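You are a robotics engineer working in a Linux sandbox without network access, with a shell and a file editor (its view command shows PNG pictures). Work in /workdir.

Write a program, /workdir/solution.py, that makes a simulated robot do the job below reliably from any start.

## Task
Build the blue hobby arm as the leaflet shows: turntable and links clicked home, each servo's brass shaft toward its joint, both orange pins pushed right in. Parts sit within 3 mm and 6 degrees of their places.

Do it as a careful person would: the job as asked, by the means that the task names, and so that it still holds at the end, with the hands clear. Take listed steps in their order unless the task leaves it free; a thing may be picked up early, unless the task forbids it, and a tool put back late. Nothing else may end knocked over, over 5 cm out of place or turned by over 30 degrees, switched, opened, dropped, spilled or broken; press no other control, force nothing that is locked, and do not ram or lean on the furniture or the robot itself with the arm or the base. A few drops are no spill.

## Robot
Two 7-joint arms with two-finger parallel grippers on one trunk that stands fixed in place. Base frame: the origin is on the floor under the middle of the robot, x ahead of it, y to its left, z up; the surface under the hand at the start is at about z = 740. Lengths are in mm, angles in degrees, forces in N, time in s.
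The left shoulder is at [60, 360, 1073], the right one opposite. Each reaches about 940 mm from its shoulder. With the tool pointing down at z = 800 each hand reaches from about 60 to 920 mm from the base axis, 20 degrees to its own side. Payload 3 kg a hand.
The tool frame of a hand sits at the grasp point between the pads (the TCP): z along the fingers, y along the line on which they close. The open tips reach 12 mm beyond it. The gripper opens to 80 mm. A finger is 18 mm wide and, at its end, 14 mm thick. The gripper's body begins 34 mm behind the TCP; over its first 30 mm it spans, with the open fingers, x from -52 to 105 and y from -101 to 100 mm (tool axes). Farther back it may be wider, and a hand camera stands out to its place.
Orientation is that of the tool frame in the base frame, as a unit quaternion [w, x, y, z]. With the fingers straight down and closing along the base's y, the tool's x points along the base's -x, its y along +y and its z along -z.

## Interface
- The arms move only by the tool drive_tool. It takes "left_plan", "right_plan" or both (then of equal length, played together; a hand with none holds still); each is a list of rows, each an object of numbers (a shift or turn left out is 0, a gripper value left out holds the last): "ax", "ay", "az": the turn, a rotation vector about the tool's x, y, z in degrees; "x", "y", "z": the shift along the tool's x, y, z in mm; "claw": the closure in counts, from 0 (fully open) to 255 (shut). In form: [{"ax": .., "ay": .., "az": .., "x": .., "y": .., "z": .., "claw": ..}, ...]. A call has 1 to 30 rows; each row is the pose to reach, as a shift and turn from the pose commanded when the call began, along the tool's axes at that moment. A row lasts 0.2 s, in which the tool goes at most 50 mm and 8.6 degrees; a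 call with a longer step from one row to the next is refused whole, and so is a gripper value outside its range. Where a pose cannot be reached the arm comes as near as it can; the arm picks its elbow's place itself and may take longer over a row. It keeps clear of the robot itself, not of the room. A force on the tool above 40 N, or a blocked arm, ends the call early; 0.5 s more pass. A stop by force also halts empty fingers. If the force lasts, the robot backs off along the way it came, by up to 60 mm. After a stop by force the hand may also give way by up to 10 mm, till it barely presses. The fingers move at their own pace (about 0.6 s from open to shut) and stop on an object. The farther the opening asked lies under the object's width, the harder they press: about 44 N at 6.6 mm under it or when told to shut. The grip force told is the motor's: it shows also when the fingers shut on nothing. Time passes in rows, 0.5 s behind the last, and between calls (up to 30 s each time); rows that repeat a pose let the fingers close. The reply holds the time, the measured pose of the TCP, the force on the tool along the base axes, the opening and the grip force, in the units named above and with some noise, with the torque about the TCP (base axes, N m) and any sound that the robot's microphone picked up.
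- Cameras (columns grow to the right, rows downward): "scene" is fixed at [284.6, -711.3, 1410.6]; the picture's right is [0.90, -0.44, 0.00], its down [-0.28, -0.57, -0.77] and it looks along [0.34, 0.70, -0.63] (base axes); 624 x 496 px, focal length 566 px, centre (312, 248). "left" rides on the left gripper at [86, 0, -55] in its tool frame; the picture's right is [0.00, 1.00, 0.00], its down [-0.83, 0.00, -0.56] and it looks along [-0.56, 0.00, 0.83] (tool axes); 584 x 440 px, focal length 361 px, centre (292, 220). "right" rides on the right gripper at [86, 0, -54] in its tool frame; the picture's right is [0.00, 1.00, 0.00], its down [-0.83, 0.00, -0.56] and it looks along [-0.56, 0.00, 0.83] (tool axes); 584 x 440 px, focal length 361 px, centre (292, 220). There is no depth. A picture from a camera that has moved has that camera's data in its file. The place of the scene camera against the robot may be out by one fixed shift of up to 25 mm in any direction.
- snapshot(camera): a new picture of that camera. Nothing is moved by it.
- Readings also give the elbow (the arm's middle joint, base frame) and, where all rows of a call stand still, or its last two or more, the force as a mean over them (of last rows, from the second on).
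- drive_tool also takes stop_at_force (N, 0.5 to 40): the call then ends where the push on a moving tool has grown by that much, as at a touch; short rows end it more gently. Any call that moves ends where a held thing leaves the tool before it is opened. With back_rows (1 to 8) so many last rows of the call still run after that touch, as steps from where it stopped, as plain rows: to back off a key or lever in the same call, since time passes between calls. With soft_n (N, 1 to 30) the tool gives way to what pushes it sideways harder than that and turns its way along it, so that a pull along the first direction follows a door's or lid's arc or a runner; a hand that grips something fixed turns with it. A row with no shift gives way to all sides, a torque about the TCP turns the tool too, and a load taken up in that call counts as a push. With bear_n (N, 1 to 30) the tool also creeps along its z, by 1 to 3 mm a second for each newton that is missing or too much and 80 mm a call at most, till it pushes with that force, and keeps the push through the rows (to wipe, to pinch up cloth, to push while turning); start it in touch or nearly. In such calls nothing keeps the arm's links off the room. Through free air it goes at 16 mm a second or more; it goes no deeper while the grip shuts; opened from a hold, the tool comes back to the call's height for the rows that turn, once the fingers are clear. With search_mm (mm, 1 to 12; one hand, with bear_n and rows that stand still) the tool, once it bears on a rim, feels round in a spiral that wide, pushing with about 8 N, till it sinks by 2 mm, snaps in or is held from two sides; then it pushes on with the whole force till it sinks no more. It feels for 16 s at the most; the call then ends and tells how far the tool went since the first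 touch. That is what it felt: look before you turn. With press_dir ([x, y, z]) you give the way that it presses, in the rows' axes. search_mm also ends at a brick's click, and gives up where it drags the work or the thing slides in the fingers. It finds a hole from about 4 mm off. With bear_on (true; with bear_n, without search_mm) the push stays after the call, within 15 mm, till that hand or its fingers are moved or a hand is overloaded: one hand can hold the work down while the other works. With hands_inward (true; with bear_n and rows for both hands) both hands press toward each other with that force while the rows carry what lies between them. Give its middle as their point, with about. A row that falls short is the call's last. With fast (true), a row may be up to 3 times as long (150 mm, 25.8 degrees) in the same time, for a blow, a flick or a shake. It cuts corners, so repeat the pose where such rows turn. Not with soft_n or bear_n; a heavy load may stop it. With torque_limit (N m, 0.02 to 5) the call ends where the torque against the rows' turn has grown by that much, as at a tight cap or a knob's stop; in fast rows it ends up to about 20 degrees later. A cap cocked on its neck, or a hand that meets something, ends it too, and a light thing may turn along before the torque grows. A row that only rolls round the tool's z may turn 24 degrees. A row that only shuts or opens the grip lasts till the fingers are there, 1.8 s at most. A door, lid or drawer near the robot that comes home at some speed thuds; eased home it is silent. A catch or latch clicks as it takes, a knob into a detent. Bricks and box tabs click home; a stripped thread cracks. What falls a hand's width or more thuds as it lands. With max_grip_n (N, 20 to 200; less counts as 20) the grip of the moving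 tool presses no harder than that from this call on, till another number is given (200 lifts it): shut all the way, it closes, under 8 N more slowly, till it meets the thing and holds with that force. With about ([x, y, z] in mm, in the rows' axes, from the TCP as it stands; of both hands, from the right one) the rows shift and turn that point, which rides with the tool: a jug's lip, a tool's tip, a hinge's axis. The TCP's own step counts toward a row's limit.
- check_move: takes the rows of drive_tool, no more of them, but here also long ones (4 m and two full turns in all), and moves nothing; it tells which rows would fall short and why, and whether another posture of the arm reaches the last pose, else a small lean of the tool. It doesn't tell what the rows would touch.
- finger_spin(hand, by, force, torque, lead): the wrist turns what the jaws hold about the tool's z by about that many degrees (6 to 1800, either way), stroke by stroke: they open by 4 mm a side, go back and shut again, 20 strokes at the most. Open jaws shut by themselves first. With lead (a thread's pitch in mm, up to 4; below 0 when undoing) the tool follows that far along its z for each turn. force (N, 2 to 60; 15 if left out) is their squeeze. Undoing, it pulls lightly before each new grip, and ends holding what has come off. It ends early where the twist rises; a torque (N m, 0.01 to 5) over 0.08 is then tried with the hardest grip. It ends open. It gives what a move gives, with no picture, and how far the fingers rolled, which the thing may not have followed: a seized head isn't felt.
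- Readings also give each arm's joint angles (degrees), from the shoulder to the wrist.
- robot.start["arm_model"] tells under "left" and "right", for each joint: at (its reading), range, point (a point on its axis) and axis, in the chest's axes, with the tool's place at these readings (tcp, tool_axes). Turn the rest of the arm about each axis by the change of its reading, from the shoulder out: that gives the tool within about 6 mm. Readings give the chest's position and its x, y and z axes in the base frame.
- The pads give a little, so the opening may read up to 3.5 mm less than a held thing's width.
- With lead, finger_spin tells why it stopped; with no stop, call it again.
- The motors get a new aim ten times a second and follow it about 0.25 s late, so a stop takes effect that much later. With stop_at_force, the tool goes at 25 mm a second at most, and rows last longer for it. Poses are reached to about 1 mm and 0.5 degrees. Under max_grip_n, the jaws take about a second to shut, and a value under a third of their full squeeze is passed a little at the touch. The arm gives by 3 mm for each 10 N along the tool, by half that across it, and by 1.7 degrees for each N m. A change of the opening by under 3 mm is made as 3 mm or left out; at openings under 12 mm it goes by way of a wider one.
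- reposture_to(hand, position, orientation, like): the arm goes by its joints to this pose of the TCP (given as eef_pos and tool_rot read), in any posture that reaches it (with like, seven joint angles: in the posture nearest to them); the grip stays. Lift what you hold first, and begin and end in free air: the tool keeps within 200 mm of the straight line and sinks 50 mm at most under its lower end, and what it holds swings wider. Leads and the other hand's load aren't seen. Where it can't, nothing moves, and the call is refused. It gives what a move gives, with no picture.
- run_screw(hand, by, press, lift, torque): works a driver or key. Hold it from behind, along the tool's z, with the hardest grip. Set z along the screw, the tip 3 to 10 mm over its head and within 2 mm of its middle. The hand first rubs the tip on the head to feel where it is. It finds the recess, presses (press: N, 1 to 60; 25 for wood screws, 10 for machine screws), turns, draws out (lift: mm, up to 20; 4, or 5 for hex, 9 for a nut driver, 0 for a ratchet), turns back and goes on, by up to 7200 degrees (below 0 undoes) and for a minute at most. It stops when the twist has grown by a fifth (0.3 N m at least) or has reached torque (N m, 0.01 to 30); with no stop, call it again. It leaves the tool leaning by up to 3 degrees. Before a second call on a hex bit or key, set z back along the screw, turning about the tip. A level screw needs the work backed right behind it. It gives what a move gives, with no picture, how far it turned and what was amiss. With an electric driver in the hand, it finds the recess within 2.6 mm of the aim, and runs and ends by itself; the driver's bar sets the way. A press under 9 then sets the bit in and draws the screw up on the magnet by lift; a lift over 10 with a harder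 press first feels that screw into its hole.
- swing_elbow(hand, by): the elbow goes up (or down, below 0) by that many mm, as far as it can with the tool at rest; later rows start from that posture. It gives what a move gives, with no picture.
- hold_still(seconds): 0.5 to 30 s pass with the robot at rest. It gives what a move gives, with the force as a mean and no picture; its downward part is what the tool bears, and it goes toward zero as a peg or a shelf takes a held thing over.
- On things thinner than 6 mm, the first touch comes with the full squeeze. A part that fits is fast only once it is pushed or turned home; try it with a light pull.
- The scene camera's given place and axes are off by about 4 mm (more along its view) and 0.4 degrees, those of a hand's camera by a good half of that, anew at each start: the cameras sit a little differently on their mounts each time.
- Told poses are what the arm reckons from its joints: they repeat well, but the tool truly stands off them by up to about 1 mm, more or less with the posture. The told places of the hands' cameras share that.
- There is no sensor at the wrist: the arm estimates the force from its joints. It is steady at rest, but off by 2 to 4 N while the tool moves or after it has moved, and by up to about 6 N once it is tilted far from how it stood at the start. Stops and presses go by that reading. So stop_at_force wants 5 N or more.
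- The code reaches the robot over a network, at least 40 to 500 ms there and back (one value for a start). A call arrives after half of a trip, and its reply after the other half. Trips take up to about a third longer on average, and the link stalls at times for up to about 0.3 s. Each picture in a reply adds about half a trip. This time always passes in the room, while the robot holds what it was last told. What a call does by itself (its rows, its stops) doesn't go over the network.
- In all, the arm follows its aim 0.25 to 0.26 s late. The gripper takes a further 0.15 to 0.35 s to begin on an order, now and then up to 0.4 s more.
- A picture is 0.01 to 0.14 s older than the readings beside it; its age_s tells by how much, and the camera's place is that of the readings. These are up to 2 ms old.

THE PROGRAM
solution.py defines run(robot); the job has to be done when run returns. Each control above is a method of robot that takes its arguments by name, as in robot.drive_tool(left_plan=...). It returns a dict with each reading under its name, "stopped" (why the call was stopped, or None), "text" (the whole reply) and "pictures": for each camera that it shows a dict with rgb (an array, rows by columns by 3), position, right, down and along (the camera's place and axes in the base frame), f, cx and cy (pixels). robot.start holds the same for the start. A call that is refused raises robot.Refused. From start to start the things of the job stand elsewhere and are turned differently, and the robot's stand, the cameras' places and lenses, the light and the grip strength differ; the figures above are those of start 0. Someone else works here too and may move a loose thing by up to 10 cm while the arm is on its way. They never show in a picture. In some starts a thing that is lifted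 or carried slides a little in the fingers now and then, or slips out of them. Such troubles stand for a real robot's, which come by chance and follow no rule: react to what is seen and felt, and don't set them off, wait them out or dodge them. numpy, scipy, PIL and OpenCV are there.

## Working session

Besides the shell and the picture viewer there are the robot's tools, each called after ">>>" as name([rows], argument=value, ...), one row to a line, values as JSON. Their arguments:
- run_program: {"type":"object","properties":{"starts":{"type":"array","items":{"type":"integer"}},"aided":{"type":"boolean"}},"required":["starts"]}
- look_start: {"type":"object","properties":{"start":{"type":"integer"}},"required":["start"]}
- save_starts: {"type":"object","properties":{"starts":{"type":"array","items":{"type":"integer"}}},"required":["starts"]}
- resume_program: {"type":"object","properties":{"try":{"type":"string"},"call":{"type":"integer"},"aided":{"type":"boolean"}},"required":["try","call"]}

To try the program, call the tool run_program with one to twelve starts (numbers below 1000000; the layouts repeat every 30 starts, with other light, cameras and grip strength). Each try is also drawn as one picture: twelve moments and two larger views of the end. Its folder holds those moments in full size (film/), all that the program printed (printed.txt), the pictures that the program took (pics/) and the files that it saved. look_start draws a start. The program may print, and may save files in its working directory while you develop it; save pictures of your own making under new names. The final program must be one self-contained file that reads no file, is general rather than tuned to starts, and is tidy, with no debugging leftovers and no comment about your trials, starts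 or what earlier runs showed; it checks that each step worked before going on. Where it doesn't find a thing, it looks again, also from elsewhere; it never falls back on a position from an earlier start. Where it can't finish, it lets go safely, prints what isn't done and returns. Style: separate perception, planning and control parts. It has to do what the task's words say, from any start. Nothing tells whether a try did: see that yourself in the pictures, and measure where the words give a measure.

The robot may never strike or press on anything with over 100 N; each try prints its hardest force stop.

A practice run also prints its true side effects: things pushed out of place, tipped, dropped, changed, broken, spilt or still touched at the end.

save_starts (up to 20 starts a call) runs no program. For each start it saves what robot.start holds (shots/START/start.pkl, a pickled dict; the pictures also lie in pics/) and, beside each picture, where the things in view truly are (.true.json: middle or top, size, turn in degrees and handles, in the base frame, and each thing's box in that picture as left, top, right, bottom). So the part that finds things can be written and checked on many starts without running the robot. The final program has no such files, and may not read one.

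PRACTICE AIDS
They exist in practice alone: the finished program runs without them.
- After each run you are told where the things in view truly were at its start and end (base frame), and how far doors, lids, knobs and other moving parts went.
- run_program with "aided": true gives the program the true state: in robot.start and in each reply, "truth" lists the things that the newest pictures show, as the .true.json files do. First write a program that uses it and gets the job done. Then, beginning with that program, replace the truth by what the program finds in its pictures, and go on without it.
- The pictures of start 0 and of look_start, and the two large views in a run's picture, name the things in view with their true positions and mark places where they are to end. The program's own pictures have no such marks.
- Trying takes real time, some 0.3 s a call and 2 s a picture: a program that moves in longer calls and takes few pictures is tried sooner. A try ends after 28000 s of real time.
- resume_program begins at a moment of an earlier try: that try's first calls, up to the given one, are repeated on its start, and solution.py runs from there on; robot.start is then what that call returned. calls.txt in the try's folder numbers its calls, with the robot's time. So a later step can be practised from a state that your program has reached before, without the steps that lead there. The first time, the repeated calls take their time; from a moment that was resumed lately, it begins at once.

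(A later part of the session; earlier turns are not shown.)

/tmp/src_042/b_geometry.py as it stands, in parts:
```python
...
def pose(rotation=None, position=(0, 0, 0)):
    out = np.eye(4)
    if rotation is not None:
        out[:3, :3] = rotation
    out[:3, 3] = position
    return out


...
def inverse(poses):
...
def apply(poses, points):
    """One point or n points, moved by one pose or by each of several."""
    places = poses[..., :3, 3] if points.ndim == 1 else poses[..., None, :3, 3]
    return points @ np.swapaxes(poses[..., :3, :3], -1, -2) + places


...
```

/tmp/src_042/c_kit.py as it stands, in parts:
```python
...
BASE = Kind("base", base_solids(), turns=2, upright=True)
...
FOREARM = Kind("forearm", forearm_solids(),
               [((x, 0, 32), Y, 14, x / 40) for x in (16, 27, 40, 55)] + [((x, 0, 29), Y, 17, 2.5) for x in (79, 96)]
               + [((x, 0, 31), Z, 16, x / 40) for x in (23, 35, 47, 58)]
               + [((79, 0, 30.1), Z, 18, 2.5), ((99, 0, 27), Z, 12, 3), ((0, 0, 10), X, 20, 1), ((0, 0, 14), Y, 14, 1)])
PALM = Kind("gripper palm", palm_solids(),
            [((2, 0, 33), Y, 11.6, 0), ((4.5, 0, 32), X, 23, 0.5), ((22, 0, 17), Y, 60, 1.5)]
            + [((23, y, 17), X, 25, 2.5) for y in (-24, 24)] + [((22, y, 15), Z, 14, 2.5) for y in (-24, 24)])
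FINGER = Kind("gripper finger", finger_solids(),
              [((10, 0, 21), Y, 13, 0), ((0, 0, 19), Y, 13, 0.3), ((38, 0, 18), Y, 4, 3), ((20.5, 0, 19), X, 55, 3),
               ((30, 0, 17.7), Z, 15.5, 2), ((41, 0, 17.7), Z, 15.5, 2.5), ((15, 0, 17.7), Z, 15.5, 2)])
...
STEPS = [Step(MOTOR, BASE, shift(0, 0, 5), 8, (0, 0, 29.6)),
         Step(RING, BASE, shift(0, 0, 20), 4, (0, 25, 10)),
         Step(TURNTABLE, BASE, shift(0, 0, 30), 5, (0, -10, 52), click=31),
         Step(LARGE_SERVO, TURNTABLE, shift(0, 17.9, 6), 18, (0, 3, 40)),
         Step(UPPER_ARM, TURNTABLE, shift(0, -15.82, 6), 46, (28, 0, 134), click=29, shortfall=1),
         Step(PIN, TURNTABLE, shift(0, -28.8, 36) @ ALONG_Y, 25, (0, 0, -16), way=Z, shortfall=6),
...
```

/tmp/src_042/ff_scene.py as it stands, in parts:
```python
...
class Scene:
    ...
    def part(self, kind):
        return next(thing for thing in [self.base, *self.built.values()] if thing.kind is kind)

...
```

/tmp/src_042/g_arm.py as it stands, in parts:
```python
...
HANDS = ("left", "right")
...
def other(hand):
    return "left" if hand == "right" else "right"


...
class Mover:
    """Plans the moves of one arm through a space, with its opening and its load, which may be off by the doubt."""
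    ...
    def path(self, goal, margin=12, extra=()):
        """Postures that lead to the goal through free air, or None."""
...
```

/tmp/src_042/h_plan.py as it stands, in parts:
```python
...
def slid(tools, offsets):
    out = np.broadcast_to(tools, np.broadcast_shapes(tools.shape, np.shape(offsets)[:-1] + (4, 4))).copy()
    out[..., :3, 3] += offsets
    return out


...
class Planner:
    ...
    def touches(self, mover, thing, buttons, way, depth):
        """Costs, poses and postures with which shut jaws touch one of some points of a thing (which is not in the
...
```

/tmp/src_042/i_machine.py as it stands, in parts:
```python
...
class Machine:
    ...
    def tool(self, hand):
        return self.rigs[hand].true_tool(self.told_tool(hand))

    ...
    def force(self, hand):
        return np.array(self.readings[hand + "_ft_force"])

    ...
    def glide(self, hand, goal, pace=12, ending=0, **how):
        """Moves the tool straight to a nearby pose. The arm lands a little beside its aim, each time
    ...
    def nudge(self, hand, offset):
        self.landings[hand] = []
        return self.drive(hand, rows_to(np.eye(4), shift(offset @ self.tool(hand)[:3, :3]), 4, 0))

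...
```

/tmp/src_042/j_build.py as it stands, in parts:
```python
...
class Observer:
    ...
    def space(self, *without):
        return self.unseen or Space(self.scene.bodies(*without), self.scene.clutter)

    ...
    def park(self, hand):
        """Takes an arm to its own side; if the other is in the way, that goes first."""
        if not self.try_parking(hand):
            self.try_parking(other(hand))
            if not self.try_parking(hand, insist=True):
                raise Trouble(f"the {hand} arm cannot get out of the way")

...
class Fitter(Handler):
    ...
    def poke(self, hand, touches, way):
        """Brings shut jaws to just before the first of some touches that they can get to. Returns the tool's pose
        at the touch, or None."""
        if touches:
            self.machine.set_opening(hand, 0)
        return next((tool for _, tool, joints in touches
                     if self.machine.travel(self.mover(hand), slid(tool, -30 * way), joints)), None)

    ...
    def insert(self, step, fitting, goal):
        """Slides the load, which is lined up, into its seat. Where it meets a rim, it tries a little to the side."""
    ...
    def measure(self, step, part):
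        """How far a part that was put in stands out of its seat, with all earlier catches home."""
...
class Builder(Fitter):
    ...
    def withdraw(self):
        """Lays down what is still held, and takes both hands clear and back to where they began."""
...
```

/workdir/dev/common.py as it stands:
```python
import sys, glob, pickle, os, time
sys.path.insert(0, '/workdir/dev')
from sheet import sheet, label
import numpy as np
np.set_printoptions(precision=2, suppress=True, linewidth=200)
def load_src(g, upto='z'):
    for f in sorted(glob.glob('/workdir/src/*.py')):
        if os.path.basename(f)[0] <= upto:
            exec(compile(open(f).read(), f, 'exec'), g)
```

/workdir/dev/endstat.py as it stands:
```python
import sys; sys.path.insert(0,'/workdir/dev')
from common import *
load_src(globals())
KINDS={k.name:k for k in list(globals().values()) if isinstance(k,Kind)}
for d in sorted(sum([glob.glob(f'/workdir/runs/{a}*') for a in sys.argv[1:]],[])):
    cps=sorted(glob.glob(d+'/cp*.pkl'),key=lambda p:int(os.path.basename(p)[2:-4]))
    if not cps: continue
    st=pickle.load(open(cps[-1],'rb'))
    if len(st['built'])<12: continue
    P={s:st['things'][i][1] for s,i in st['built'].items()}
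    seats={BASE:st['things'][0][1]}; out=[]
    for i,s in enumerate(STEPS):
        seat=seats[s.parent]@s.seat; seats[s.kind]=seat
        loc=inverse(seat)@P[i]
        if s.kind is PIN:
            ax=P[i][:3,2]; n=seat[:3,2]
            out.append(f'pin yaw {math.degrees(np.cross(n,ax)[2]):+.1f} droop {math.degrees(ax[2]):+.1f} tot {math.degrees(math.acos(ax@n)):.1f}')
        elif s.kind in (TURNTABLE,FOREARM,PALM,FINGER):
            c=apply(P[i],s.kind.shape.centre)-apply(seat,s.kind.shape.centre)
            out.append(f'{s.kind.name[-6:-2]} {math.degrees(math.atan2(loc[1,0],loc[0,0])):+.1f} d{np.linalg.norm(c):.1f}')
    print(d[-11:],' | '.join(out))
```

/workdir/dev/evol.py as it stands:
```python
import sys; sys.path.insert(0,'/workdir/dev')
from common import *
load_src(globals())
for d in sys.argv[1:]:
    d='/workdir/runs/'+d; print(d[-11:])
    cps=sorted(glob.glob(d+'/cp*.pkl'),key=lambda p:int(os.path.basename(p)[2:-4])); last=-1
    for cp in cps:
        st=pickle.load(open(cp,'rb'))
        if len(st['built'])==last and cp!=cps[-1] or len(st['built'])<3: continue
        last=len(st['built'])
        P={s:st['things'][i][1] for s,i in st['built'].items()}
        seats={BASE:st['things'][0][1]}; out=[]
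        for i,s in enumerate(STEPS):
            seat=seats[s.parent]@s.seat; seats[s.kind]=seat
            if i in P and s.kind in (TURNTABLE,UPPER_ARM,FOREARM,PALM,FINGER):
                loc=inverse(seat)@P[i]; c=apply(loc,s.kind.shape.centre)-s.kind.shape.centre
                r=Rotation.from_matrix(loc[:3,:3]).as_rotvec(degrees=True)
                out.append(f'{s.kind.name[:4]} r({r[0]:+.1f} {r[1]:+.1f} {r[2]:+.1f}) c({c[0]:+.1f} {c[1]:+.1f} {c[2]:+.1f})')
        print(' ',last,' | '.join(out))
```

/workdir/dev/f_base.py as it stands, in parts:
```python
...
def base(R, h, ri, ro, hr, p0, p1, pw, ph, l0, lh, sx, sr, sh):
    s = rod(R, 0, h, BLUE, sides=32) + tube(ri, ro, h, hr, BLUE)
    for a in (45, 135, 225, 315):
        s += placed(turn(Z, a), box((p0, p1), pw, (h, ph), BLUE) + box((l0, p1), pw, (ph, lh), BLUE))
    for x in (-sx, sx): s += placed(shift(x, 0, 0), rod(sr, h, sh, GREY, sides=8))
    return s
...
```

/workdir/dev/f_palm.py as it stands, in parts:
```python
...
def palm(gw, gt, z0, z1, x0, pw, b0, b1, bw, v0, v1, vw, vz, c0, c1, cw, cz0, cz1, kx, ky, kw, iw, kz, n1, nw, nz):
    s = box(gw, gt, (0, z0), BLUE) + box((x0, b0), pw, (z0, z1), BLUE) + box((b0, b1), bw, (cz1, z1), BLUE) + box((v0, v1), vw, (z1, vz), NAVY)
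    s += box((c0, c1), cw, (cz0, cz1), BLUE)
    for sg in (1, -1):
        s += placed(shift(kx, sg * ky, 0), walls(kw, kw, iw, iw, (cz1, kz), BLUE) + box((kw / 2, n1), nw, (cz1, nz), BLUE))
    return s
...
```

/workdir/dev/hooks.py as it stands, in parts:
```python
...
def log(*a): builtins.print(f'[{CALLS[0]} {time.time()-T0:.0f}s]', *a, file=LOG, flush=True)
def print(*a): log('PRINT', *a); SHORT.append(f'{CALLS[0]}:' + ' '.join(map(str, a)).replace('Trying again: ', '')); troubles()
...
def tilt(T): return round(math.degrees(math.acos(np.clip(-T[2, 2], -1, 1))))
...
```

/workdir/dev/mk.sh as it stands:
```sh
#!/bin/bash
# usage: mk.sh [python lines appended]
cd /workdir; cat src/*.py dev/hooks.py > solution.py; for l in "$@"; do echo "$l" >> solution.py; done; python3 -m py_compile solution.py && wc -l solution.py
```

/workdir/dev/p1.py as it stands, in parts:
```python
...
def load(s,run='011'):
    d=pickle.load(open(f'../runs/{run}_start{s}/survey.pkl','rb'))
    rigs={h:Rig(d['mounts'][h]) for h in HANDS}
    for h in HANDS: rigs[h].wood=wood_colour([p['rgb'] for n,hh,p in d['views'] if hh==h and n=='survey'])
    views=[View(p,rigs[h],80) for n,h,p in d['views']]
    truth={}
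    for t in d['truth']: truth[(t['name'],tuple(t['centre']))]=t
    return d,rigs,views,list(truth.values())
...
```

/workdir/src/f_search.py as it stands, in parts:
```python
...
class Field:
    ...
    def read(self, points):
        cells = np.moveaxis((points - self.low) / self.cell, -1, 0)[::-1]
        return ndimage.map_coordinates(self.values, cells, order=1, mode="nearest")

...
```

```bash
cd /workdir; export OMP_NUM_THREADS=1 OPENBLAS_NUM_THREADS=1; python3 dev/endstat.py 043 | cut -c1-200; python3 dev/evol.py 043_start52 043_start59 043_start58 | grep -E "start|^  (3|12) "; sed -n '/^class Planner/,$p' src/h_plan.py; ls runs/043_start52/cp* | sort -V | tail -3
```

```text
43_start108 ntab +0.0 d0.6 | pin yaw +0.2 droop +3.2 tot 3.2 | orea +0.7 d1.0 | pin yaw +0.7 droop +2.3 tot 2.4 | r pa +0.8 d1.8 | fing +0.9 d2.3 | fing +0.8 d2.3
043_start33 ntab -0.2 d0.3 | pin yaw -1.0 droop +3.5 tot 3.6 | orea +0.1 d0.5 | pin yaw +0.2 droop +2.8 tot 2.8 | r pa +1.7 d0.6 | fing +0.1 d0.8 | fing -0.3 d1.2
043_start39 ntab -0.1 d0.7 | pin yaw -0.9 droop +3.7 tot 3.8 | orea -0.1 d0.7 | pin yaw +0.6 droop +3.1 tot 3.1 | r pa +0.1 d0.7 | fing +0.4 d1.0 | fing -0.4 d0.9
043_start42 ntab -0.2 d0.7 | pin yaw -1.0 droop +2.9 tot 3.1 | orea -0.0 d0.6 | pin yaw -0.2 droop +2.7 tot 2.7 | r pa +2.3 d0.8 | fing -0.9 d0.4 | fing +0.2 d1.3
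043_start49 ntab -0.3 d0.6 | pin yaw +0.4 droop +3.2 tot 3.2 | orea -0.3 d0.4 | pin yaw -0.1 droop +2.6 tot 2.6 | r pa -0.0 d0.8 | fing -0.9 d0.5 | fing -0.8 d0.8
043_start52 ntab +0.0 d0.8 | pin yaw +1.1 droop +3.1 tot 3.3 | orea -0.5 d1.3 | pin yaw +0.4 droop +2.0 tot 2.1 | r pa -1.1 d1.6 | fing -0.6 d1.2 | fing -0.6 d1.8
043_start58 ntab -0.5 d0.5 | pin yaw +0.3 droop +3.3 tot 3.3 | orea -0.4 d0.9 | pin yaw +0.3 droop +3.2 tot 3.2 | r pa -1.2 d1.8 | fing -1.3 d1.5 | fing -0.3 d1.9
043_start59 ntab +0.2 d0.4 | pin yaw -0.7 droop +3.9 tot 3.9 | orea +1.2 d0.6 | pin yaw +0.7 droop +3.5 tot 3.5 | r pa +2.3 d2.1 | fing +1.1 d3.5 | fing +1.7 d2.6
043_start61 ntab -0.3 d0.7 | pin yaw -0.0 droop +3.1 tot 3.1 | orea +0.3 d0.6 | pin yaw +1.2 droop +3.0 tot 3.2 | r pa +0.8 d0.8 | fing +0.0 d0.6 | fing +1.1 d1.5
043_start78 ntab +0.1 d0.9 | pin yaw +0.8 droop +3.5 tot 3.5 | orea +0.4 d0.8 | pin yaw +0.6 droop +2.5 tot 2.6 | r pa +0.6 d1.0 | fing +0.3 d1.3 | fing -0.4 d1.0
043_start52
  3 turn r(+0.2 -0.0 -0.0) c(-0.0 -0.1 +0.3)
  12 turn r(+0.2 -0.1 +0.0) c(+0.1 -0.1 +0.8) | uppe r(-0.0 +0.1 -0.4) c(-0.1 -0.2 +0.5) | fore r(-0.4 +0.1 -0.5) c(-0.0 -1.3 +0.3) | grip r(-0.3 +0.4 -1.1) c(+0.2 -1.6 +0.5) | grip r(-0.4 -0.0 -0.6) c(+0.5 -1.0 +0.3) | grip r(+1.0 -0.2 -0.6) c(-0.6 -1.6 +0.5)
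043_start59
  3 turn r(+0.1 +0.1 +0.2) c(+0.1 -0.1 +0.4)
  12 turn r(+0.3 -0.2 +0.2) c(-0.2 -0.3 +0.3) | uppe r(+0.0 +0.1 +0.3) c(-0.3 -0.1 +0.3) | fore r(-0.5 +0.0 +1.2) c(+0.2 +0.5 +0.3) | grip r(+0.0 +0.4 +2.3) c(+0.1 +2.1 +0.5) | grip r(+1.1 -0.2 +1.1) c(-1.5 +3.1 +0.6) | grip r(-0.0 -0.1 +1.7) c(+0.5 +2.5 +0.5)
043_start58
  3 turn r(+0.2 -0.1 -0.4) c(-0.0 -0.1 +0.3)
  12 turn r(+0.1 +0.2 -0.5) c(+0.4 -0.2 +0.3) | uppe r(+0.1 +0.1 -0.3) c(+0.3 -0.3 +0.4) | fore r(-0.4 -0.0 -0.4) c(+0.1 -0.8 +0.3) | grip r(-0.3 +0.5 -1.2) c(+0.4 -1.3 +1.1) | grip r(+0.3 -0.2 -1.3) c(+0.2 -1.3 +0.7) | grip r(+0.7 +0.0 -0.3) c(-0.1 -1.6 +1.0)
class Planner:
    """Chooses grips, places and viewpoints for two arms. It shuns the poses of the tool that have failed."""

    def __init__(self, arms):
        self.arms, self.failed = arms, []

    def shunning(self, tools):
        failures = sum((np.linalg.norm((tools - bad)[:, :3, 3], axis=1) < 8) & (angle_between(tools, bad) < 25)
                       for bad in self.failed)
        return np.where(failures > 1, np.inf, 3.0 * failures)

    def accesses(self, space, kind, places, grips, lift, hands):
        """The accesses to a thing at any of some places that pass a first check."""
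        if not grips:
            return []
        tools = (places[:, None] @ np.array([grip.tool for grip in grips])).reshape(-1, 4, 4)
        openings = np.tile([grip.opening(7) for grip in grips], len(places))
        lowest = tools[:, 2, 3] + (tools[:, 2, :3] @ hand_shape(20).corners.T).min(1)
        left = np.flatnonzero((tools[:, 2, 2] < 0.3) & (lowest > TABLE))
        room = np.full(len(tools), -1.0)
        for opening in set(openings[left]):
            own = left[openings[left] == opening]
            room[own] = space.hand_room(tools[own], opening)
        left, found = np.flatnonzero(room > 0), []
        for arm in [self.arms[hand] for hand in hands] if len(left) else ():
            joints, costs = Mover(arm, space, arm.home, 80).postures(tools[left])
            costs += crowding(room[left]) / 2 + self.shunning(tools[left])
            found += [Access(arm, space, Thing(kind, places[place]), grips[grip], lift, posture, cost)
                      for place, grip, posture, cost in zip(*divmod(left, len(grips)), joints, costs) if cost < np.inf]
        return found

    def picks(self, space, thing, lift=60 * Z):
        return self.accesses(space, thing.kind, thing.pose @ thing.kind.symmetries, grips_of(thing.kind), lift, HANDS)

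    def rough_picks(self, space, thing):
        found = self.accesses(space, thing.kind, thing.pose[None], pinches(thing), 80 * Z, HANDS)
        return [pick for pick in found
                if Space([thing.body]).hand_room(pick.tool[None], pick.grip.opening(7))[0] > 0]

    def fittings(self, space, step, seat, grips, hands=HANDS):
        """The accesses by which a held part can be put into its seat."""
        way = seat[:3, :3] @ step.way
        places = slid(seat @ step.kind.symmetries, -step.shortfall * way)
        found = self.accesses(space, step.kind, places, grips, -way * (step.depth + 15 - step.shortfall), hands)
        for access in found:
            hand, along = access.arm.hand, access.tool[:3, 2]
            access.cost += 0.6 * (1 - along @ way) + 1.5 * max(SIDE[hand] * along[1], 0) + step.cost(hand)
        return found

    def direct(self, space, step, seat, picks):
        """The best pick and fitting with one grip, or None."""
        grips = list(dict.fromkeys(pick.grip for pick in picks))
        return best_of(pairings(picks, self.fittings(space, step, seat, grips)))

    def touches(self, mover, thing, buttons, way, depth):
        """Costs, poses and postures with which shut jaws touch one of some points of a thing (which is not in the
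        mover's space) and can push it on by a depth; the best first."""
        axes = Rotation.align_vectors([way], [Z])[0].as_matrix()
        aims = list(product(apply(thing.pose, buttons), range(0, 360, 15), range(-75, 76, 15)))
        tools = np.array([pose(axes, point) @ turn(Z, heading) @ turn(Y, tilt) @ shift(8.8 * np.sign(tilt), 0, -11.7)
                          for point, heading, tilt in aims])
        costs, room = np.array([abs(tilt) / 60 for _, _, tilt in aims]), np.full(len(aims), np.inf)
        space, with_thing = mover.space, mover.space.plus(thing.body)
        for where, on in ((with_thing, -8), (with_thing, -30), (with_thing, -18), (space, depth + 1)):
            room = np.minimum(room, where.hand_room(slid(tools, on * way), 0))
            tools, costs, room = tools[room > 0], costs[room > 0], room[room > 0]
            if not len(tools):
                return []
        joints, strains = Mover(mover.arm, space, mover.arm.home, 0).postures(tools)
        costs += crowding(room) + strains
        return [(costs[i], tools[i], joints[i]) for i in np.argsort(costs)[:12] if np.isfinite(costs[i])
                and follows(mover.arm, space, joints[i], slid(tools[i], np.array([[-30], [depth + 5]]) * way))]

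    def lookouts(self, mover, mount, points, distance, unlike=()):
        """Poses and postures from which a hand's camera sees some points well, and not from
        the same side as some other eyes; the best first."""
        middle = points.mean(0)
        aims = list(product(range(0, 360, 20), (22, 38, 54, 70), (1, 1.3, 1.8, 2.5)))
        ways = np.array([sight(heading, dip) for heading, dip, _ in aims])
        eyes = middle - ways * distance * np.array(aims)[:, 2:]
        tools = np.array([look_pose(mount, eye, heading, dip) for eye, (heading, dip, _) in zip(eyes, aims)])
        costs = crowding(mover.room(tools) - 10) + 1.5 * np.log(np.array(aims)[:, 2])
        for eye in unlike:
            costs += 2.5 * (ways @ unit(middle - eye)) ** 2
        left = np.flatnonzero(np.isfinite(costs))
        if not len(left):
            return []
        joints, strains = mover.postures(tools[left])
        costs[left] += strains
        for i in left[np.isfinite(strains)]:
            costs[i] += 8 * mover.space.hidden(eyes[i], points).mean()
        return [(tools[left[i]], joints[i]) for i in np.argsort(costs[left]) if np.isfinite(strains[i])]

    def layings(self, space, thing, grips, hands, base):
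        """The accesses by which a thing can be laid down on a bare spot away from the base: so that it rests
        firmly, best of all as it is used, or else as it is turned now. A motor or servo that has fallen over
        may also be let go a little askew, so that it rights itself."""
        kind, (spots, room) = thing.kind, space.clutter.bare_spots(18)
        radius = kind.shape.radius
        for shape, where in space.bodies:
            room = np.minimum(room, cKDTree(apply(where, shape.creases[0])[:, :2]).query(spots[:, :2])[0])
        from_base = np.linalg.norm((spots - base.centre)[:, :2], axis=1)
        worth = (np.minimum(room - radius, 70) - np.maximum(190 + radius / 2 - from_base, 0)
                 - 0.15 * np.linalg.norm((spots - (450, 0, 0))[:, :2], axis=1))
        worth[(room < radius + 12) | (spots[:, 0] > base.centre[0])] = -np.inf
        must_stand = kind in (MOTOR, LARGE_SERVO, SMALL_SERVO)
        askew = lifted(circle(0.31, 4), 0.95) if must_stand and thing.pose[2, 2] < 0.9 else []
        rests = [*kind.firm_rests, *kind.laid([(up, 1) for up in [thing.pose[2, :3], *askew]])]
        turned = np.array([turn(Z, yaw) @ shift(*-apply(rest, kind.shape.centre)[:2], 0.5) @ rest @ same
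                           for rest in rests for yaw in range(0, 360, 30)
                           for same in kind.symmetries[:8 if kind is PIN else 2]])
        places = []
        while len(places) < 3 and np.isfinite(worth.max()):
            places.append(slid(turned, spots[worth.argmax()]))
            worth[np.linalg.norm(spots - spots[worth.argmax()], axis=1) < 80] = -np.inf
        found = self.accesses(space, kind, np.vstack(places), grips, 60 * Z, hands) if places else []
        for laying in found:
            up = laying.thing.pose[2, :3]
            laying.cost += (0.7 + 11 * must_stand) * (up[2] < 0.9) + 4 * (not kind.rests_firmly(up))
        return found
runs/043_start52/cp907.pkl
runs/043_start52/cp920.pkl
runs/043_start52/cp959.pkl
```

View /workdir/runs/043_start52/film.png

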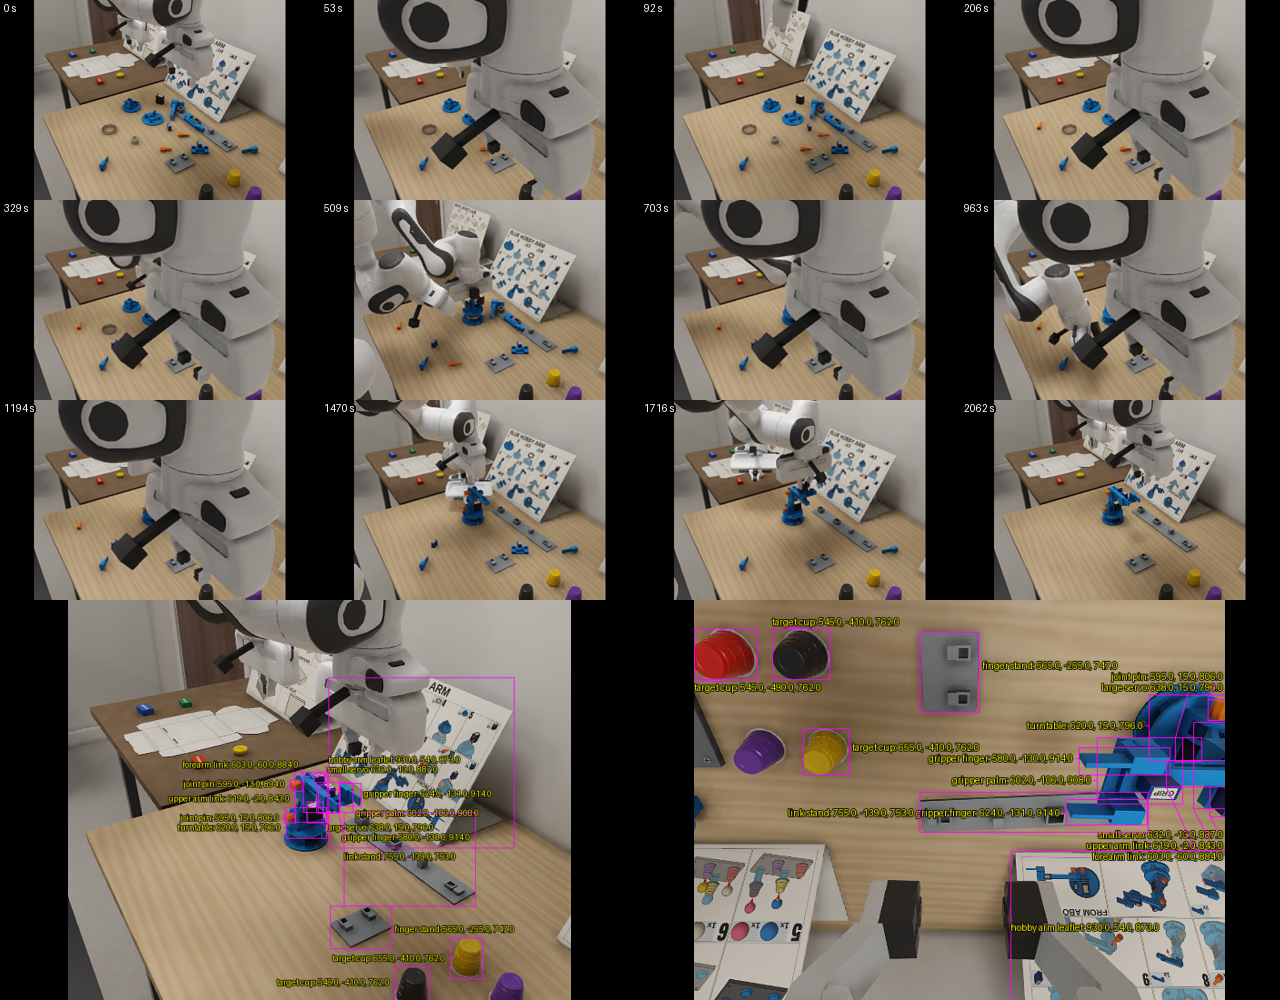

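```bash
cd /workdir; export OMP_NUM_THREADS=1 OPENBLAS_NUM_THREADS=1; ls runs/043_start59/cp* | sort -V | tail -2; python3 dev/evol.py 043_start59 043_start108 | cut -c1-250; cat > /tmp/exp.py <<'E'
def nominal(b):
    seats={BASE:b.scene.base.pose}; out={}
    for s in STEPS: out[s]=seats[s.kind]=seats[s.parent]@s.seat
    return out
def report(b):
    N=nominal(b); o=[]
    for s in (STEPS[9],STEPS[10],STEPS[11]): b.measure(s,b.scene.built[s])
    for s in (STEPS[6],STEPS[9],STEPS[10],STEPS[11]):
        loc=inverse(N[s])@b.scene.built[s].pose; c=apply(loc,s.kind.shape.centre)-s.kind.shape.centre
        o.append(f'{s.kind.name[-5:]} yaw {math.degrees(math.atan2(loc[1,0],loc[0,0])):.1f} c{c.round(1)}')
    print('REP',' '.join(o)); return o
def EXPERIMENT(b):
    m=b.machine; N=nominal(b); part=b.scene.part(FOREARM); palm=b.scene.part(PALM)
    off=(inverse(N[STEPS[9]])@palm.pose)[1,3]; side=np.sign(off); way=-side*part.pose[:3,1]
    log('off',off)
    spots=np.array([(x,side*6.9,31) for x in (60,50,40)])
    res={}
    for hand in HANDS:
        arm=m.arms[hand]; res[hand]=b.planner.touches(Mover(arm,b.space(part),arm.home,0),part,spots,way,3)
        log(hand,[(round(c,1),tilt(t)) for c,t,_ in res[hand]])
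    hand=min([h for h in HANDS if res[h]],key=lambda h:res[h][0][0])
    b.park(other(hand)); touch=b.poke(hand,res[hand],way)
    for before in (14,8,3): m.glide(hand,slid(touch,-before*way),4)
    f0=m.force(hand)
    for i in range(12):
        m.nudge(hand,0.6*way); d=(m.tool(hand)-touch)[:3,3]@way; f=-(m.force(hand)-f0)@way
        log('PUSH',round(d,1),round(f,1)); SHORT.append(f'{d:.1f}:{f:.1f}')
        if f>4 or d>abs(off)+0.5: break
    m.glide(hand,slid(touch,-30*way),4); report(b); b.withdraw()
E
dev/mk.sh "RESUME='/workdir/runs/043_start59/$(basename $(ls runs/043_start59/cp* | sort -V | tail -1))'" "$(cat /tmp/exp.py)"
```

```text
runs/043_start59/cp935.pkl
runs/043_start59/cp974.pkl
043_start59
  3 turn r(+0.1 +0.1 +0.2) c(+0.1 -0.1 +0.4)
  4 turn r(+0.3 -0.1 +0.2) c(-0.4 -0.1 +0.4)
  5 turn r(+0.2 -0.0 -0.1) c(-0.2 -0.1 +0.6) | uppe r(-0.1 +0.2 +0.3) c(-0.4 -0.1 +0.5)
  6 turn r(+0.3 -0.2 +0.2) c(-0.2 -0.3 +0.3) | uppe r(-0.1 +0.2 +0.3) c(-0.4 -0.1 +0.5)
  7 turn r(+0.3 -0.2 +0.2) c(-0.2 -0.3 +0.3) | uppe r(-0.0 +0.1 +0.3) c(-0.6 -0.1 +0.5) | fore r(-0.5 -0.1 +1.4) c(-0.5 +0.6 +0.4)
  8 turn r(+0.3 -0.2 +0.2) c(-0.2 -0.3 +0.3) | uppe r(+0.1 -0.1 +0.5) c(+0.0 -0.1 +0.4) | fore r(-0.5 -0.1 +1.4) c(-0.5 +0.6 +0.4)
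  9 turn r(+0.3 -0.2 +0.2) c(-0.2 -0.3 +0.3) | uppe r(+0.0 +0.1 +0.3) c(-0.3 -0.1 +0.3) | fore r(-0.5 -0.1 +1.4) c(-0.5 +0.6 +0.4)
  10 turn r(+0.3 -0.2 +0.2) c(-0.2 -0.3 +0.3) | uppe r(+0.0 +0.1 +0.3) c(-0.3 -0.1 +0.3) | fore r(-0.5 +0.0 +1.2) c(+0.2 +0.5 +0.3) | grip r(-0.1 +0.9 +1.5) c(-1.0 +1.8 +0.5)
  11 turn r(+0.3 -0.2 +0.2) c(-0.2 -0.3 +0.3) | uppe r(+0.0 +0.1 +0.3) c(-0.3 -0.1 +0.3) | fore r(-0.5 +0.0 +1.2) c(+0.2 +0.5 +0.3) | grip r(+0.4 +0.4 +3.3) c(-0.1 +2.1 +0.6) | grip r(+1.1 -0.2 +1.1) c(-1.5 +3.1 +0.6)
  12 turn r(+0.3 -0.2 +0.2) c(-0.2 -0.3 +0.3) | uppe r(+0.0 +0.1 +0.3) c(-0.3 -0.1 +0.3) | fore r(-0.5 +0.0 +1.2) c(+0.2 +0.5 +0.3) | grip r(+0.0 +0.4 +2.3) c(+0.1 +2.1 +0.5) | grip r(+1.1 -0.2 +1.1) c(-1.5 +3.1 +0.6) | grip r(-0.0 -0.1 +1.7) c(+0.5 
43_start108
  3 turn r(+0.1 -0.1 +0.0) c(-0.1 -0.1 +0.3)
  4 turn r(+0.2 -0.1 +0.1) c(-0.0 +0.3 +0.4)
  5 turn r(+0.0 -0.0 +0.1) c(-0.1 +0.3 +0.6) | uppe r(-0.2 +0.2 +0.6) c(-0.3 +0.4 +0.2)
  6 turn r(+0.1 +0.2 +0.0) c(+0.1 +0.0 +0.5) | uppe r(-0.2 +0.2 +0.6) c(-0.3 +0.4 +0.2)
  7 turn r(+0.1 +0.2 +0.0) c(+0.1 +0.0 +0.5) | uppe r(-0.0 +0.2 +0.5) c(-0.3 +0.1 +0.5) | fore r(-0.1 +0.0 +0.7) c(-0.0 +0.9 +0.4)
  8 turn r(+0.1 +0.2 +0.0) c(+0.1 +0.0 +0.5) | uppe r(+0.1 +0.0 +0.6) c(-0.0 +0.2 +0.5) | fore r(-0.1 +0.0 +0.7) c(-0.0 +0.9 +0.4)
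  9 turn r(+0.1 +0.2 +0.0) c(+0.1 +0.0 +0.5) | uppe r(-0.0 +0.1 +0.7) c(-0.2 +0.2 +0.5) | fore r(-0.1 +0.0 +0.7) c(-0.0 +0.9 +0.4)
  10 turn r(+0.1 +0.2 +0.0) c(+0.1 +0.0 +0.5) | uppe r(-0.0 +0.1 +0.7) c(-0.2 +0.2 +0.5) | fore r(-0.2 +0.2 +0.7) c(+0.7 +0.7 +0.2) | grip r(-0.3 +0.5 +0.9) c(-0.3 +1.2 +0.5)
  11 turn r(+0.1 +0.2 +0.0) c(+0.1 +0.0 +0.5) | uppe r(-0.0 +0.1 +0.7) c(-0.2 +0.2 +0.5) | fore r(-0.2 +0.2 +0.7) c(+0.7 +0.7 +0.2) | grip r(+0.2 +0.2 -0.1) c(+0.3 +1.6 +0.4) | grip r(+0.7 -0.0 +0.9) c(+0.4 +2.2 +0.5)
  12 turn r(+0.1 +0.2 +0.0) c(+0.1 +0.0 +0.5) | uppe r(-0.0 +0.1 +0.7) c(-0.2 +0.2 +0.5) | fore r(-0.2 +0.2 +0.7) c(+0.7 +0.7 +0.2) | grip r(-0.0 +0.6 +0.8) c(+0.7 +1.5 +0.6) | grip r(+0.7 -0.0 +0.9) c(+0.4 +2.2 +0.5) | grip r(-0.2 +0.0 +0.8) c(+1.1 
2947 solution.py
```

>>> resume_program(try="043_start59", call=974)

```text
start 59: the program ran to its end; ended at 2031 s after 30 calls; force stops 0; side effects: none; picture: runs/044_start59/film.png
truly, at the start (base frame, mm): base motor middle [436.0, 48.0, 755.0], turned 37.0 degrees; ring bearing middle [441.0, -199.0, 745.0], turned -46.0 degrees; large servo middle [753.0, -4.0, 760.0], turned 44.0 degrees; small servo middle [522.0, -123.0, 752.0], turned -76.0 degrees; gripper palm middle [618.0, -429.0, 756.0], turned 112.0 degrees; gripper finger middle [331.0, -179.0, 749.0], turned -147.0 degrees; gripper finger middle [625.0, -263.0, 749.0], turned -66.0 degrees; joint pin middle [499.0, -80.0, 748.0], turned -118.0 degrees; joint pin middle [544.0, -180.0, 748.0], turned -96.0 degrees; turntable middle [647.0, 34.0, 766.0], turned 91.0 degrees; upper arm link middle [679.0, -75.0, 759.0], turned 102.0 degrees; forearm link middle [734.0, -148.0, 753.0], turned 153.0 degrees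; finger stand middle [565.0, -355.0, 747.0], turned -90.0 degrees; target cup middle [545.0, -510.0, 762.0], turned 90.0 degrees; screw pack middle [555.0, 345.0, 748.0], turned -98.0 degrees; grease tin middle [675.0, 350.0, 748.0], turned -80.0 degrees
truly, at the end (base frame, mm): large servo middle [638.0, -85.0, 796.0], turned -90.0 degrees; small servo middle [632.0, -113.0, 887.0], turned -90.0 degrees; gripper palm middle [606.0, -206.0, 908.0], turned -88.0 degrees; gripper finger middle [629.0, -230.0, 914.0], turned -90.0 degrees; gripper finger middle [585.0, -232.0, 914.0], turned -88.0 degrees; joint pin middle [595.0, -84.0, 806.0], turned -93.0 degrees; joint pin middle [595.0, -113.0, 894.0], turned -88.0 degrees; turntable middle [620.0, -85.0, 796.0], turned -90.0 degrees; upper arm link middle [619.0, -102.0, 843.0], turned -90.0 degrees; forearm link middle [605.0, -160.0, 884.0], turned -89.0 degrees; finger stand middle [565.0, -355.0, 747.0], turned -90.0 degrees; target cup middle [545.0, -510.0, 762.0], turned 90.0 degrees; screw pack middle [555.0, 345.0, 748.0], turned -98.0 degrees; grease tin middle [675.0, 350.0, 748.0], turned -80.0 degrees; target cup middle [655.0, -510.0, 762.0], turned 90.0 degrees; link stand middle [735.0, -235.0, 753.0], turned -90.0 degrees
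truly, parts that move: white spares box right front ear turns from 90 (shut) to 0 (open) degrees: -0 at the start, -0 to -0 on the way, -0 at the end; white spares box right side turns from 90 (shut) to 0 (open) degrees: -0 at the start, -0 to -0 on the way, -0 at the end; white spares box right back ear turns from 90 (shut) to 0 (open) degrees: 0 at the start, 0 to 0 on the way, 0 at the end
1004 calls 669s; -3.0:-0.2; -1.7:0.3; -1.7:0.5; -0.9:0.5; -0.1:2.1; 0.0:1.9; 0.2:4.3; 1001:REP rearm yaw 1.1 c[0.  0.4 0.2]  palm yaw 2.3 c[-0.2  1.8  0.5] inger yaw 0.3 c[-1.1  2.3  0.5] inger yaw 1.6 c[0.3 2.3 0.8]
```

```bash
cd /workdir; export OMP_NUM_THREADS=1 OPENBLAS_NUM_THREADS=1; cat > dev/palmstat.py <<'E'
import sys,re; sys.path.insert(0,'/workdir/dev')
from common import *
load_src(globals())
rows=[]
yaw=lambda T: math.degrees(math.atan2(T[1,0],T[0,0]))
for d in sorted(sum([glob.glob(f'/workdir/runs/{a}*') for a in sys.argv[1:]],[])):
    cps=sorted(glob.glob(d+'/cp*.pkl'),key=lambda p:int(os.path.basename(p)[2:-4]))
    S={}
    for cp in cps:
        st=pickle.load(open(cp,'rb')); S.setdefault(len(st['built']),st)
    if 12 not in S or 10 not in S or 11 not in S: continue
    L=open(d+'/log.txt').read(); s=[float(x) for x in re.findall(r'straighten (\S+)',L)]
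    rel=[]
    for n in (10,11,12):
        P={k:S[n]['things'][i][1] for k,i in S[n]['built'].items()}
        rel.append(yaw(inverse(P[6])@P[9]))
    seats={BASE:S[12]['things'][0][1]}; N={}
    for i,x in enumerate(STEPS): N[i]=seats[x.kind]=seats[x.parent]@x.seat
    mid=np.array([18.55+20.5,0,0])
    straight=apply(inverse(N[9])@P[6]@STEPS[9].seat,mid)[1]
    lat=(inverse(P[6]@STEPS[9].seat)@P[9])[:2,3]
    f=[(apply(inverse(N[i])@P[i],FINGER.shape.centre)-FINGER.shape.centre)[:2] for i in (10,11)]
    fy=[yaw(inverse(P[9])@P[i]) for i in (10,11)]
    hands=re.findall(r'FIT gripper finger (\w)',L)
    rows.append([*rel,*s[-2:],straight,*lat,*f[0],*f[1],*fy])
    print(d[-11:],'rel',np.round(rel,1),'str',s,'straight %.1f'%straight,'lat',lat.round(1),'f',f[0].round(1),f[1].round(1),'fy',np.round(fy,1),''.join(hands))
r=np.array(rows); print('mean',r.mean(0)); print('sd  ',r.std(0))
E
python3 dev/palmstat.py 040 041 042 043
```

```text
040_start21 rel [0.1 0.1 0.2] str [-0.1, 0.1] straight -0.8 lat [-0.1 -0.2] f [-0.2 -0.8] [ 0.1 -1. ] fy [ 0.1 -0.5] rr
040_start22 rel [0.5 0.7 1.2] str [-0.2, -1.0] straight 0.5 lat [-0.6  0.3] f [0.2 1.4] [0.6 0.9] fy [-1.5 -1.5] rr
040_start23 rel [-0.  -0.3  0.2] str [0.1, 0.3] straight 0.3 lat [-0.1  0.1] f [-0.4 -0.2] [0.6 0.6] fy [-1.7 -0.5] rr
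040_start24 rel [ 0.6  0.8 -0.2] str [-0.2, -1.1] straight 0.2 lat [-0.4  0.1] f [-0.4  0.5] [ 0.2 -0. ] fy [0.  0.5] rr
040_start25 rel [-0.2 -1.1  0.9] str [0.3, 1.2] straight -1.0 lat [ 0.2 -0.5] f [ 0.3 -1.8] [ 0.6 -1.3] fy [-1.5 -0.5] rr
040_start26 rel [0.5 1.7 0.5] str [-0.1, -1.6] straight -0.8 lat [-0.5  0.6] f [-0.6  0.3] [-0.7 -0. ] fy [-1.1 -0.2] rr
040_start27 rel [-0.1 -1.4 -0.6] str [-0.0, 1.2] straight -0.5 lat [0.3 0.2] f [ 1.2 -0.9] [ 0.5 -0.2] fy [-0.2  0.7] rr
040_start28 rel [ 0.2 -0.2  1.2] str [-0.2, -0.0] straight -0.4 lat [0.3 0. ] f [ 0.4 -0.2] [0.7 0.5] fy [-2.1 -0.8] rr
040_start29 rel [0.1 0.2 1. ] str [-0.0, -0.6] straight -0.0 lat [ 0.2 -0.3] f [0.3 0.1] [ 0.3 -0.2] fy [-1.  -1.3] rr
041_start32 rel [-0.4  0.1  1.6] str [0.6, -0.4] straight 0.9 lat [ 0.2 -0. ] f [0.8 0.9] [1.4 1.9] fy [-2.2 -1.1] rr
041_start34 rel [-0.1 -0.3 -0.2] str [0.1, -0.1] straight 0.1 lat [-0.3 -0.3] f [-0.3 -0. ] [ 0.  -0.5] fy [0.  0.4] rr
041_start35 rel [-0.3 -1.5 -0.4] str [0.5, 1.3] straight -0.3 lat [0.8 0.4] f [0.9 0. ] [ 0.2 -0.2] fy [0.5 0.4] rr
041_start36 rel [-0.2  0.1  0.2] str [0.3, -0.3] straight 1.7 lat [0.1 0.4] f [-0.   2.5] [0.9 2.3] fy [-0.2  0.8] rr
041_start38 rel [ 0.1 -0.2  0.2] str [-0.0, -0.1] straight 2.2 lat [ 0.  -0.3] f [0.3 1.9] [1.1 2.2] fy [-1.1  0.5] rr
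041_start40 rel [-0.1 -0.4 -0.1] str [0.2, 0.3] straight -1.0 lat [ 0.5 -0.1] f [ 0.3 -1.3] [ 0.2 -0.8] fy [-0.5  0.2] rr
041_start41 rel [-0.2 -0.3  0.5] str [0.2, 0.5] straight 0.5 lat [ 0.5 -0.2] f [0.5 0.7] [1.4 0.4] fy [-1.2 -0.7] rr
041_start43 rel [-0.1 -1.5 -0.5] str [-0.0, 1.5] straight 0.0 lat [ 0.1 -0.1] f [ 0.5 -0.5] [ 0.6 -0.3] fy [0.2 1.1] rr
041_start44 rel [ 0.9 -0.5  2.1] str [-0.5, 0.3] straight -0.6 lat [ 0.1 -0.1] f [ 0.3 -0.7] [ 0.9 -0.6] fy [-3.  -2.8] rr
041_start46 rel [-0.1 -1.3 -1.2] str [0.1, 1.0] straight -0.2 lat [0.1 0.5] f [1.  0.2] [-0.  -0.1] fy [1.  1.4] rr
042_start31 rel [ 0.2 -0.2  0.2] str [-0.2, 0.1] straight -1.5 lat [-0.1 -0.1] f [ 0.4 -1.2] [-0.4 -1.3] fy [0.1 0.6] rr
042_start37 rel [ 0.1 -0.2 -0. ] str [0.0, 0.2] straight 0.3 lat [-0.4  0. ] f [ 0.5 -0.1] [0.3 0.7] fy [-1.1 -0.3] lr
042_start47 rel [-0.  -2.  -0.1] str [0.1, 1.8] straight -0.6 lat [ 0.3 -0.1] f [ 1.3 -0.8] [ 0.2 -0.6] fy [-0.7  0.4] rr
042_start48 rel [ 0.2 -0.6  0.2] str [-0.0, 0.8] straight -0.8 lat [0.6 0.8] f [1.1 0.2] [ 0.4 -0. ] fy [-0.2 -0.3] rr
042_start60 rel [-0.1 -1.  -0.2] str [0.2, 0.6] straight 0.9 lat [0.4 0.2] f [0.8 0.7] [0.9 0.8] fy [-0.1  0.5] rr
042_start63 rel [ 0.  -0.3 -0.1] str [-0.0, 0.1] straight 1.1 lat [ 0.1 -0.3] f [0.3 1.3] [0.9 0.5] fy [-0.4 -0.1] rr
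042_start69 rel [1.1 0.3 1.2] str [-0.8, -0.2] straight -0.3 lat [0.5 0.3] f [0.8 0.3] [1.2 1.1] fy [-1.6 -0.5] rr
042_start72 rel [ 0.6 -0.1  0.1] str [-0.4, -0.0] straight 0.7 lat [0.5 0.4] f [0.6 0.5] [0.5 1.4] fy [-0.8  0.4] rr
042_start75 rel [-0.1  0.2 -0.3] str [0.2, -0.1] straight -2.1 lat [0.4 0. ] f [ 0.3 -2.3] [ 0.1 -2.2] fy [0.5 0.9] lr
042_start79 rel [-0.3 -0.3  0. ] str [0.2, 0.3] straight -0.2 lat [-0.1 -0.3] f [-0.2 -0.6] [-0.4 -0.8] fy [-1.   0.3] rr
43_start108 rel [ 0.2 -0.9  0.1] str [0.2, 0.7] straight 1.6 lat [-0.2  0.2] f [0.4 2.2] [1.1 2. ] fy [0.1 0.1] rr
043_start33 rel [-0.1 -0.5  1.6] str [0.2, 0.4] straight 0.1 lat [ 0.4 -0.2] f [0.7 0.3] [1.  0.4] fy [-1.6 -2. ] rr
043_start39 rel [0.5 0.5 0.2] str [-0.1, -0.6] straight -0.4 lat [0.5 0.5] f [0.1 0.8] [ 0.7 -0.4] fy [ 0.3 -0.6] rr
043_start42 rel [ 0.1 -0.2  2.3] str [-0.1, 0.0] straight 0.2 lat [ 0.1 -0.2] f [-0.1  0.2] [0.9 0.7] fy [-3.2 -2. ] rr
043_start49 rel [-0.2 -0.1  0.3] str [0.0, -0.0] straight -0.8 lat [ 0.5 -0. ] f [ 0.1 -0.3] [ 0.1 -0.5] fy [-0.9 -0.8] rr
043_start52 rel [-0.3  0.2 -0.6] str [0.5, -0.1] straight -1.9 lat [0.1 0.2] f [ 0.5 -1. ] [-0.6 -1.6] fy [0.5 0.5] rr
043_start58 rel [-0.6 -0.6 -0.8] str [0.7, 0.3] straight -1.3 lat [ 0.2 -0.1] f [ 0.2 -1.3] [-0.1 -1.6] fy [-0.1  0.9] rr
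043_start59 rel [0.3 2.  1.1] str [0.1, -2.5] straight 2.1 lat [-0.2  0.3] f [-1.5  3.1] [0.5 2.5] fy [-1.2 -0.6] rr
043_start61 rel [ 0.  -0.2  0.5] str [0.3, 0.1] straight 0.1 lat [0.4 0.4] f [0.1 0.3] [0.9 1.1] fy [-0.8  0.3] rr
043_start78 rel [-0.2  0.4  0.2] str [0.3, -0.6] straight 0.6 lat [-1.  -0.1] f [-0.5  1.1] [-0.4  0.1] fy [-0.3 -1. ] rr
mean [ 0.07 -0.22  0.32  0.06  0.1  -0.04  0.11  0.07  0.28  0.14  0.45  0.15 -0.71 -0.19]
sd   [0.35 0.79 0.75 0.28 0.81 0.97 0.37 0.29 0.54 1.13 0.52 1.11 0.94 0.92]
```

```bash
cd /workdir; ls; wc -l src/*.py; awk 'length>120' src/*.py | head; cat dev/mk.sh; ls runs | tail -20
```

```text
__pycache__
dev
m.png
m2.png
m3.png
m_scene.png
pics
runs
shots
solution.py
src
start0
    18 src/a_head.py
   295 src/b_geometry.py
   319 src/c_kit.py
   178 src/d_view.py
   125 src/e_fit.py
   325 src/f_search.py
   144 src/ff_scene.py
   250 src/g_arm.py
   358 src/h_plan.py
   150 src/i_machine.py
   621 src/j_build.py
  2783 total
#!/bin/bash
# usage: mk.sh [python lines appended]
cd /workdir; cat src/*.py dev/hooks.py > solution.py; for l in "$@"; do echo "$l" >> solution.py; done; python3 -m py_compile solution.py && wc -l solution.py
042_start37
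042_start47
042_start48
042_start60
042_start63
042_start69
042_start72
042_start75
042_start79
043_start108
043_start33
043_start39
043_start42
043_start49
043_start52
043_start58
043_start59
043_start61
043_start78
044_start59
```

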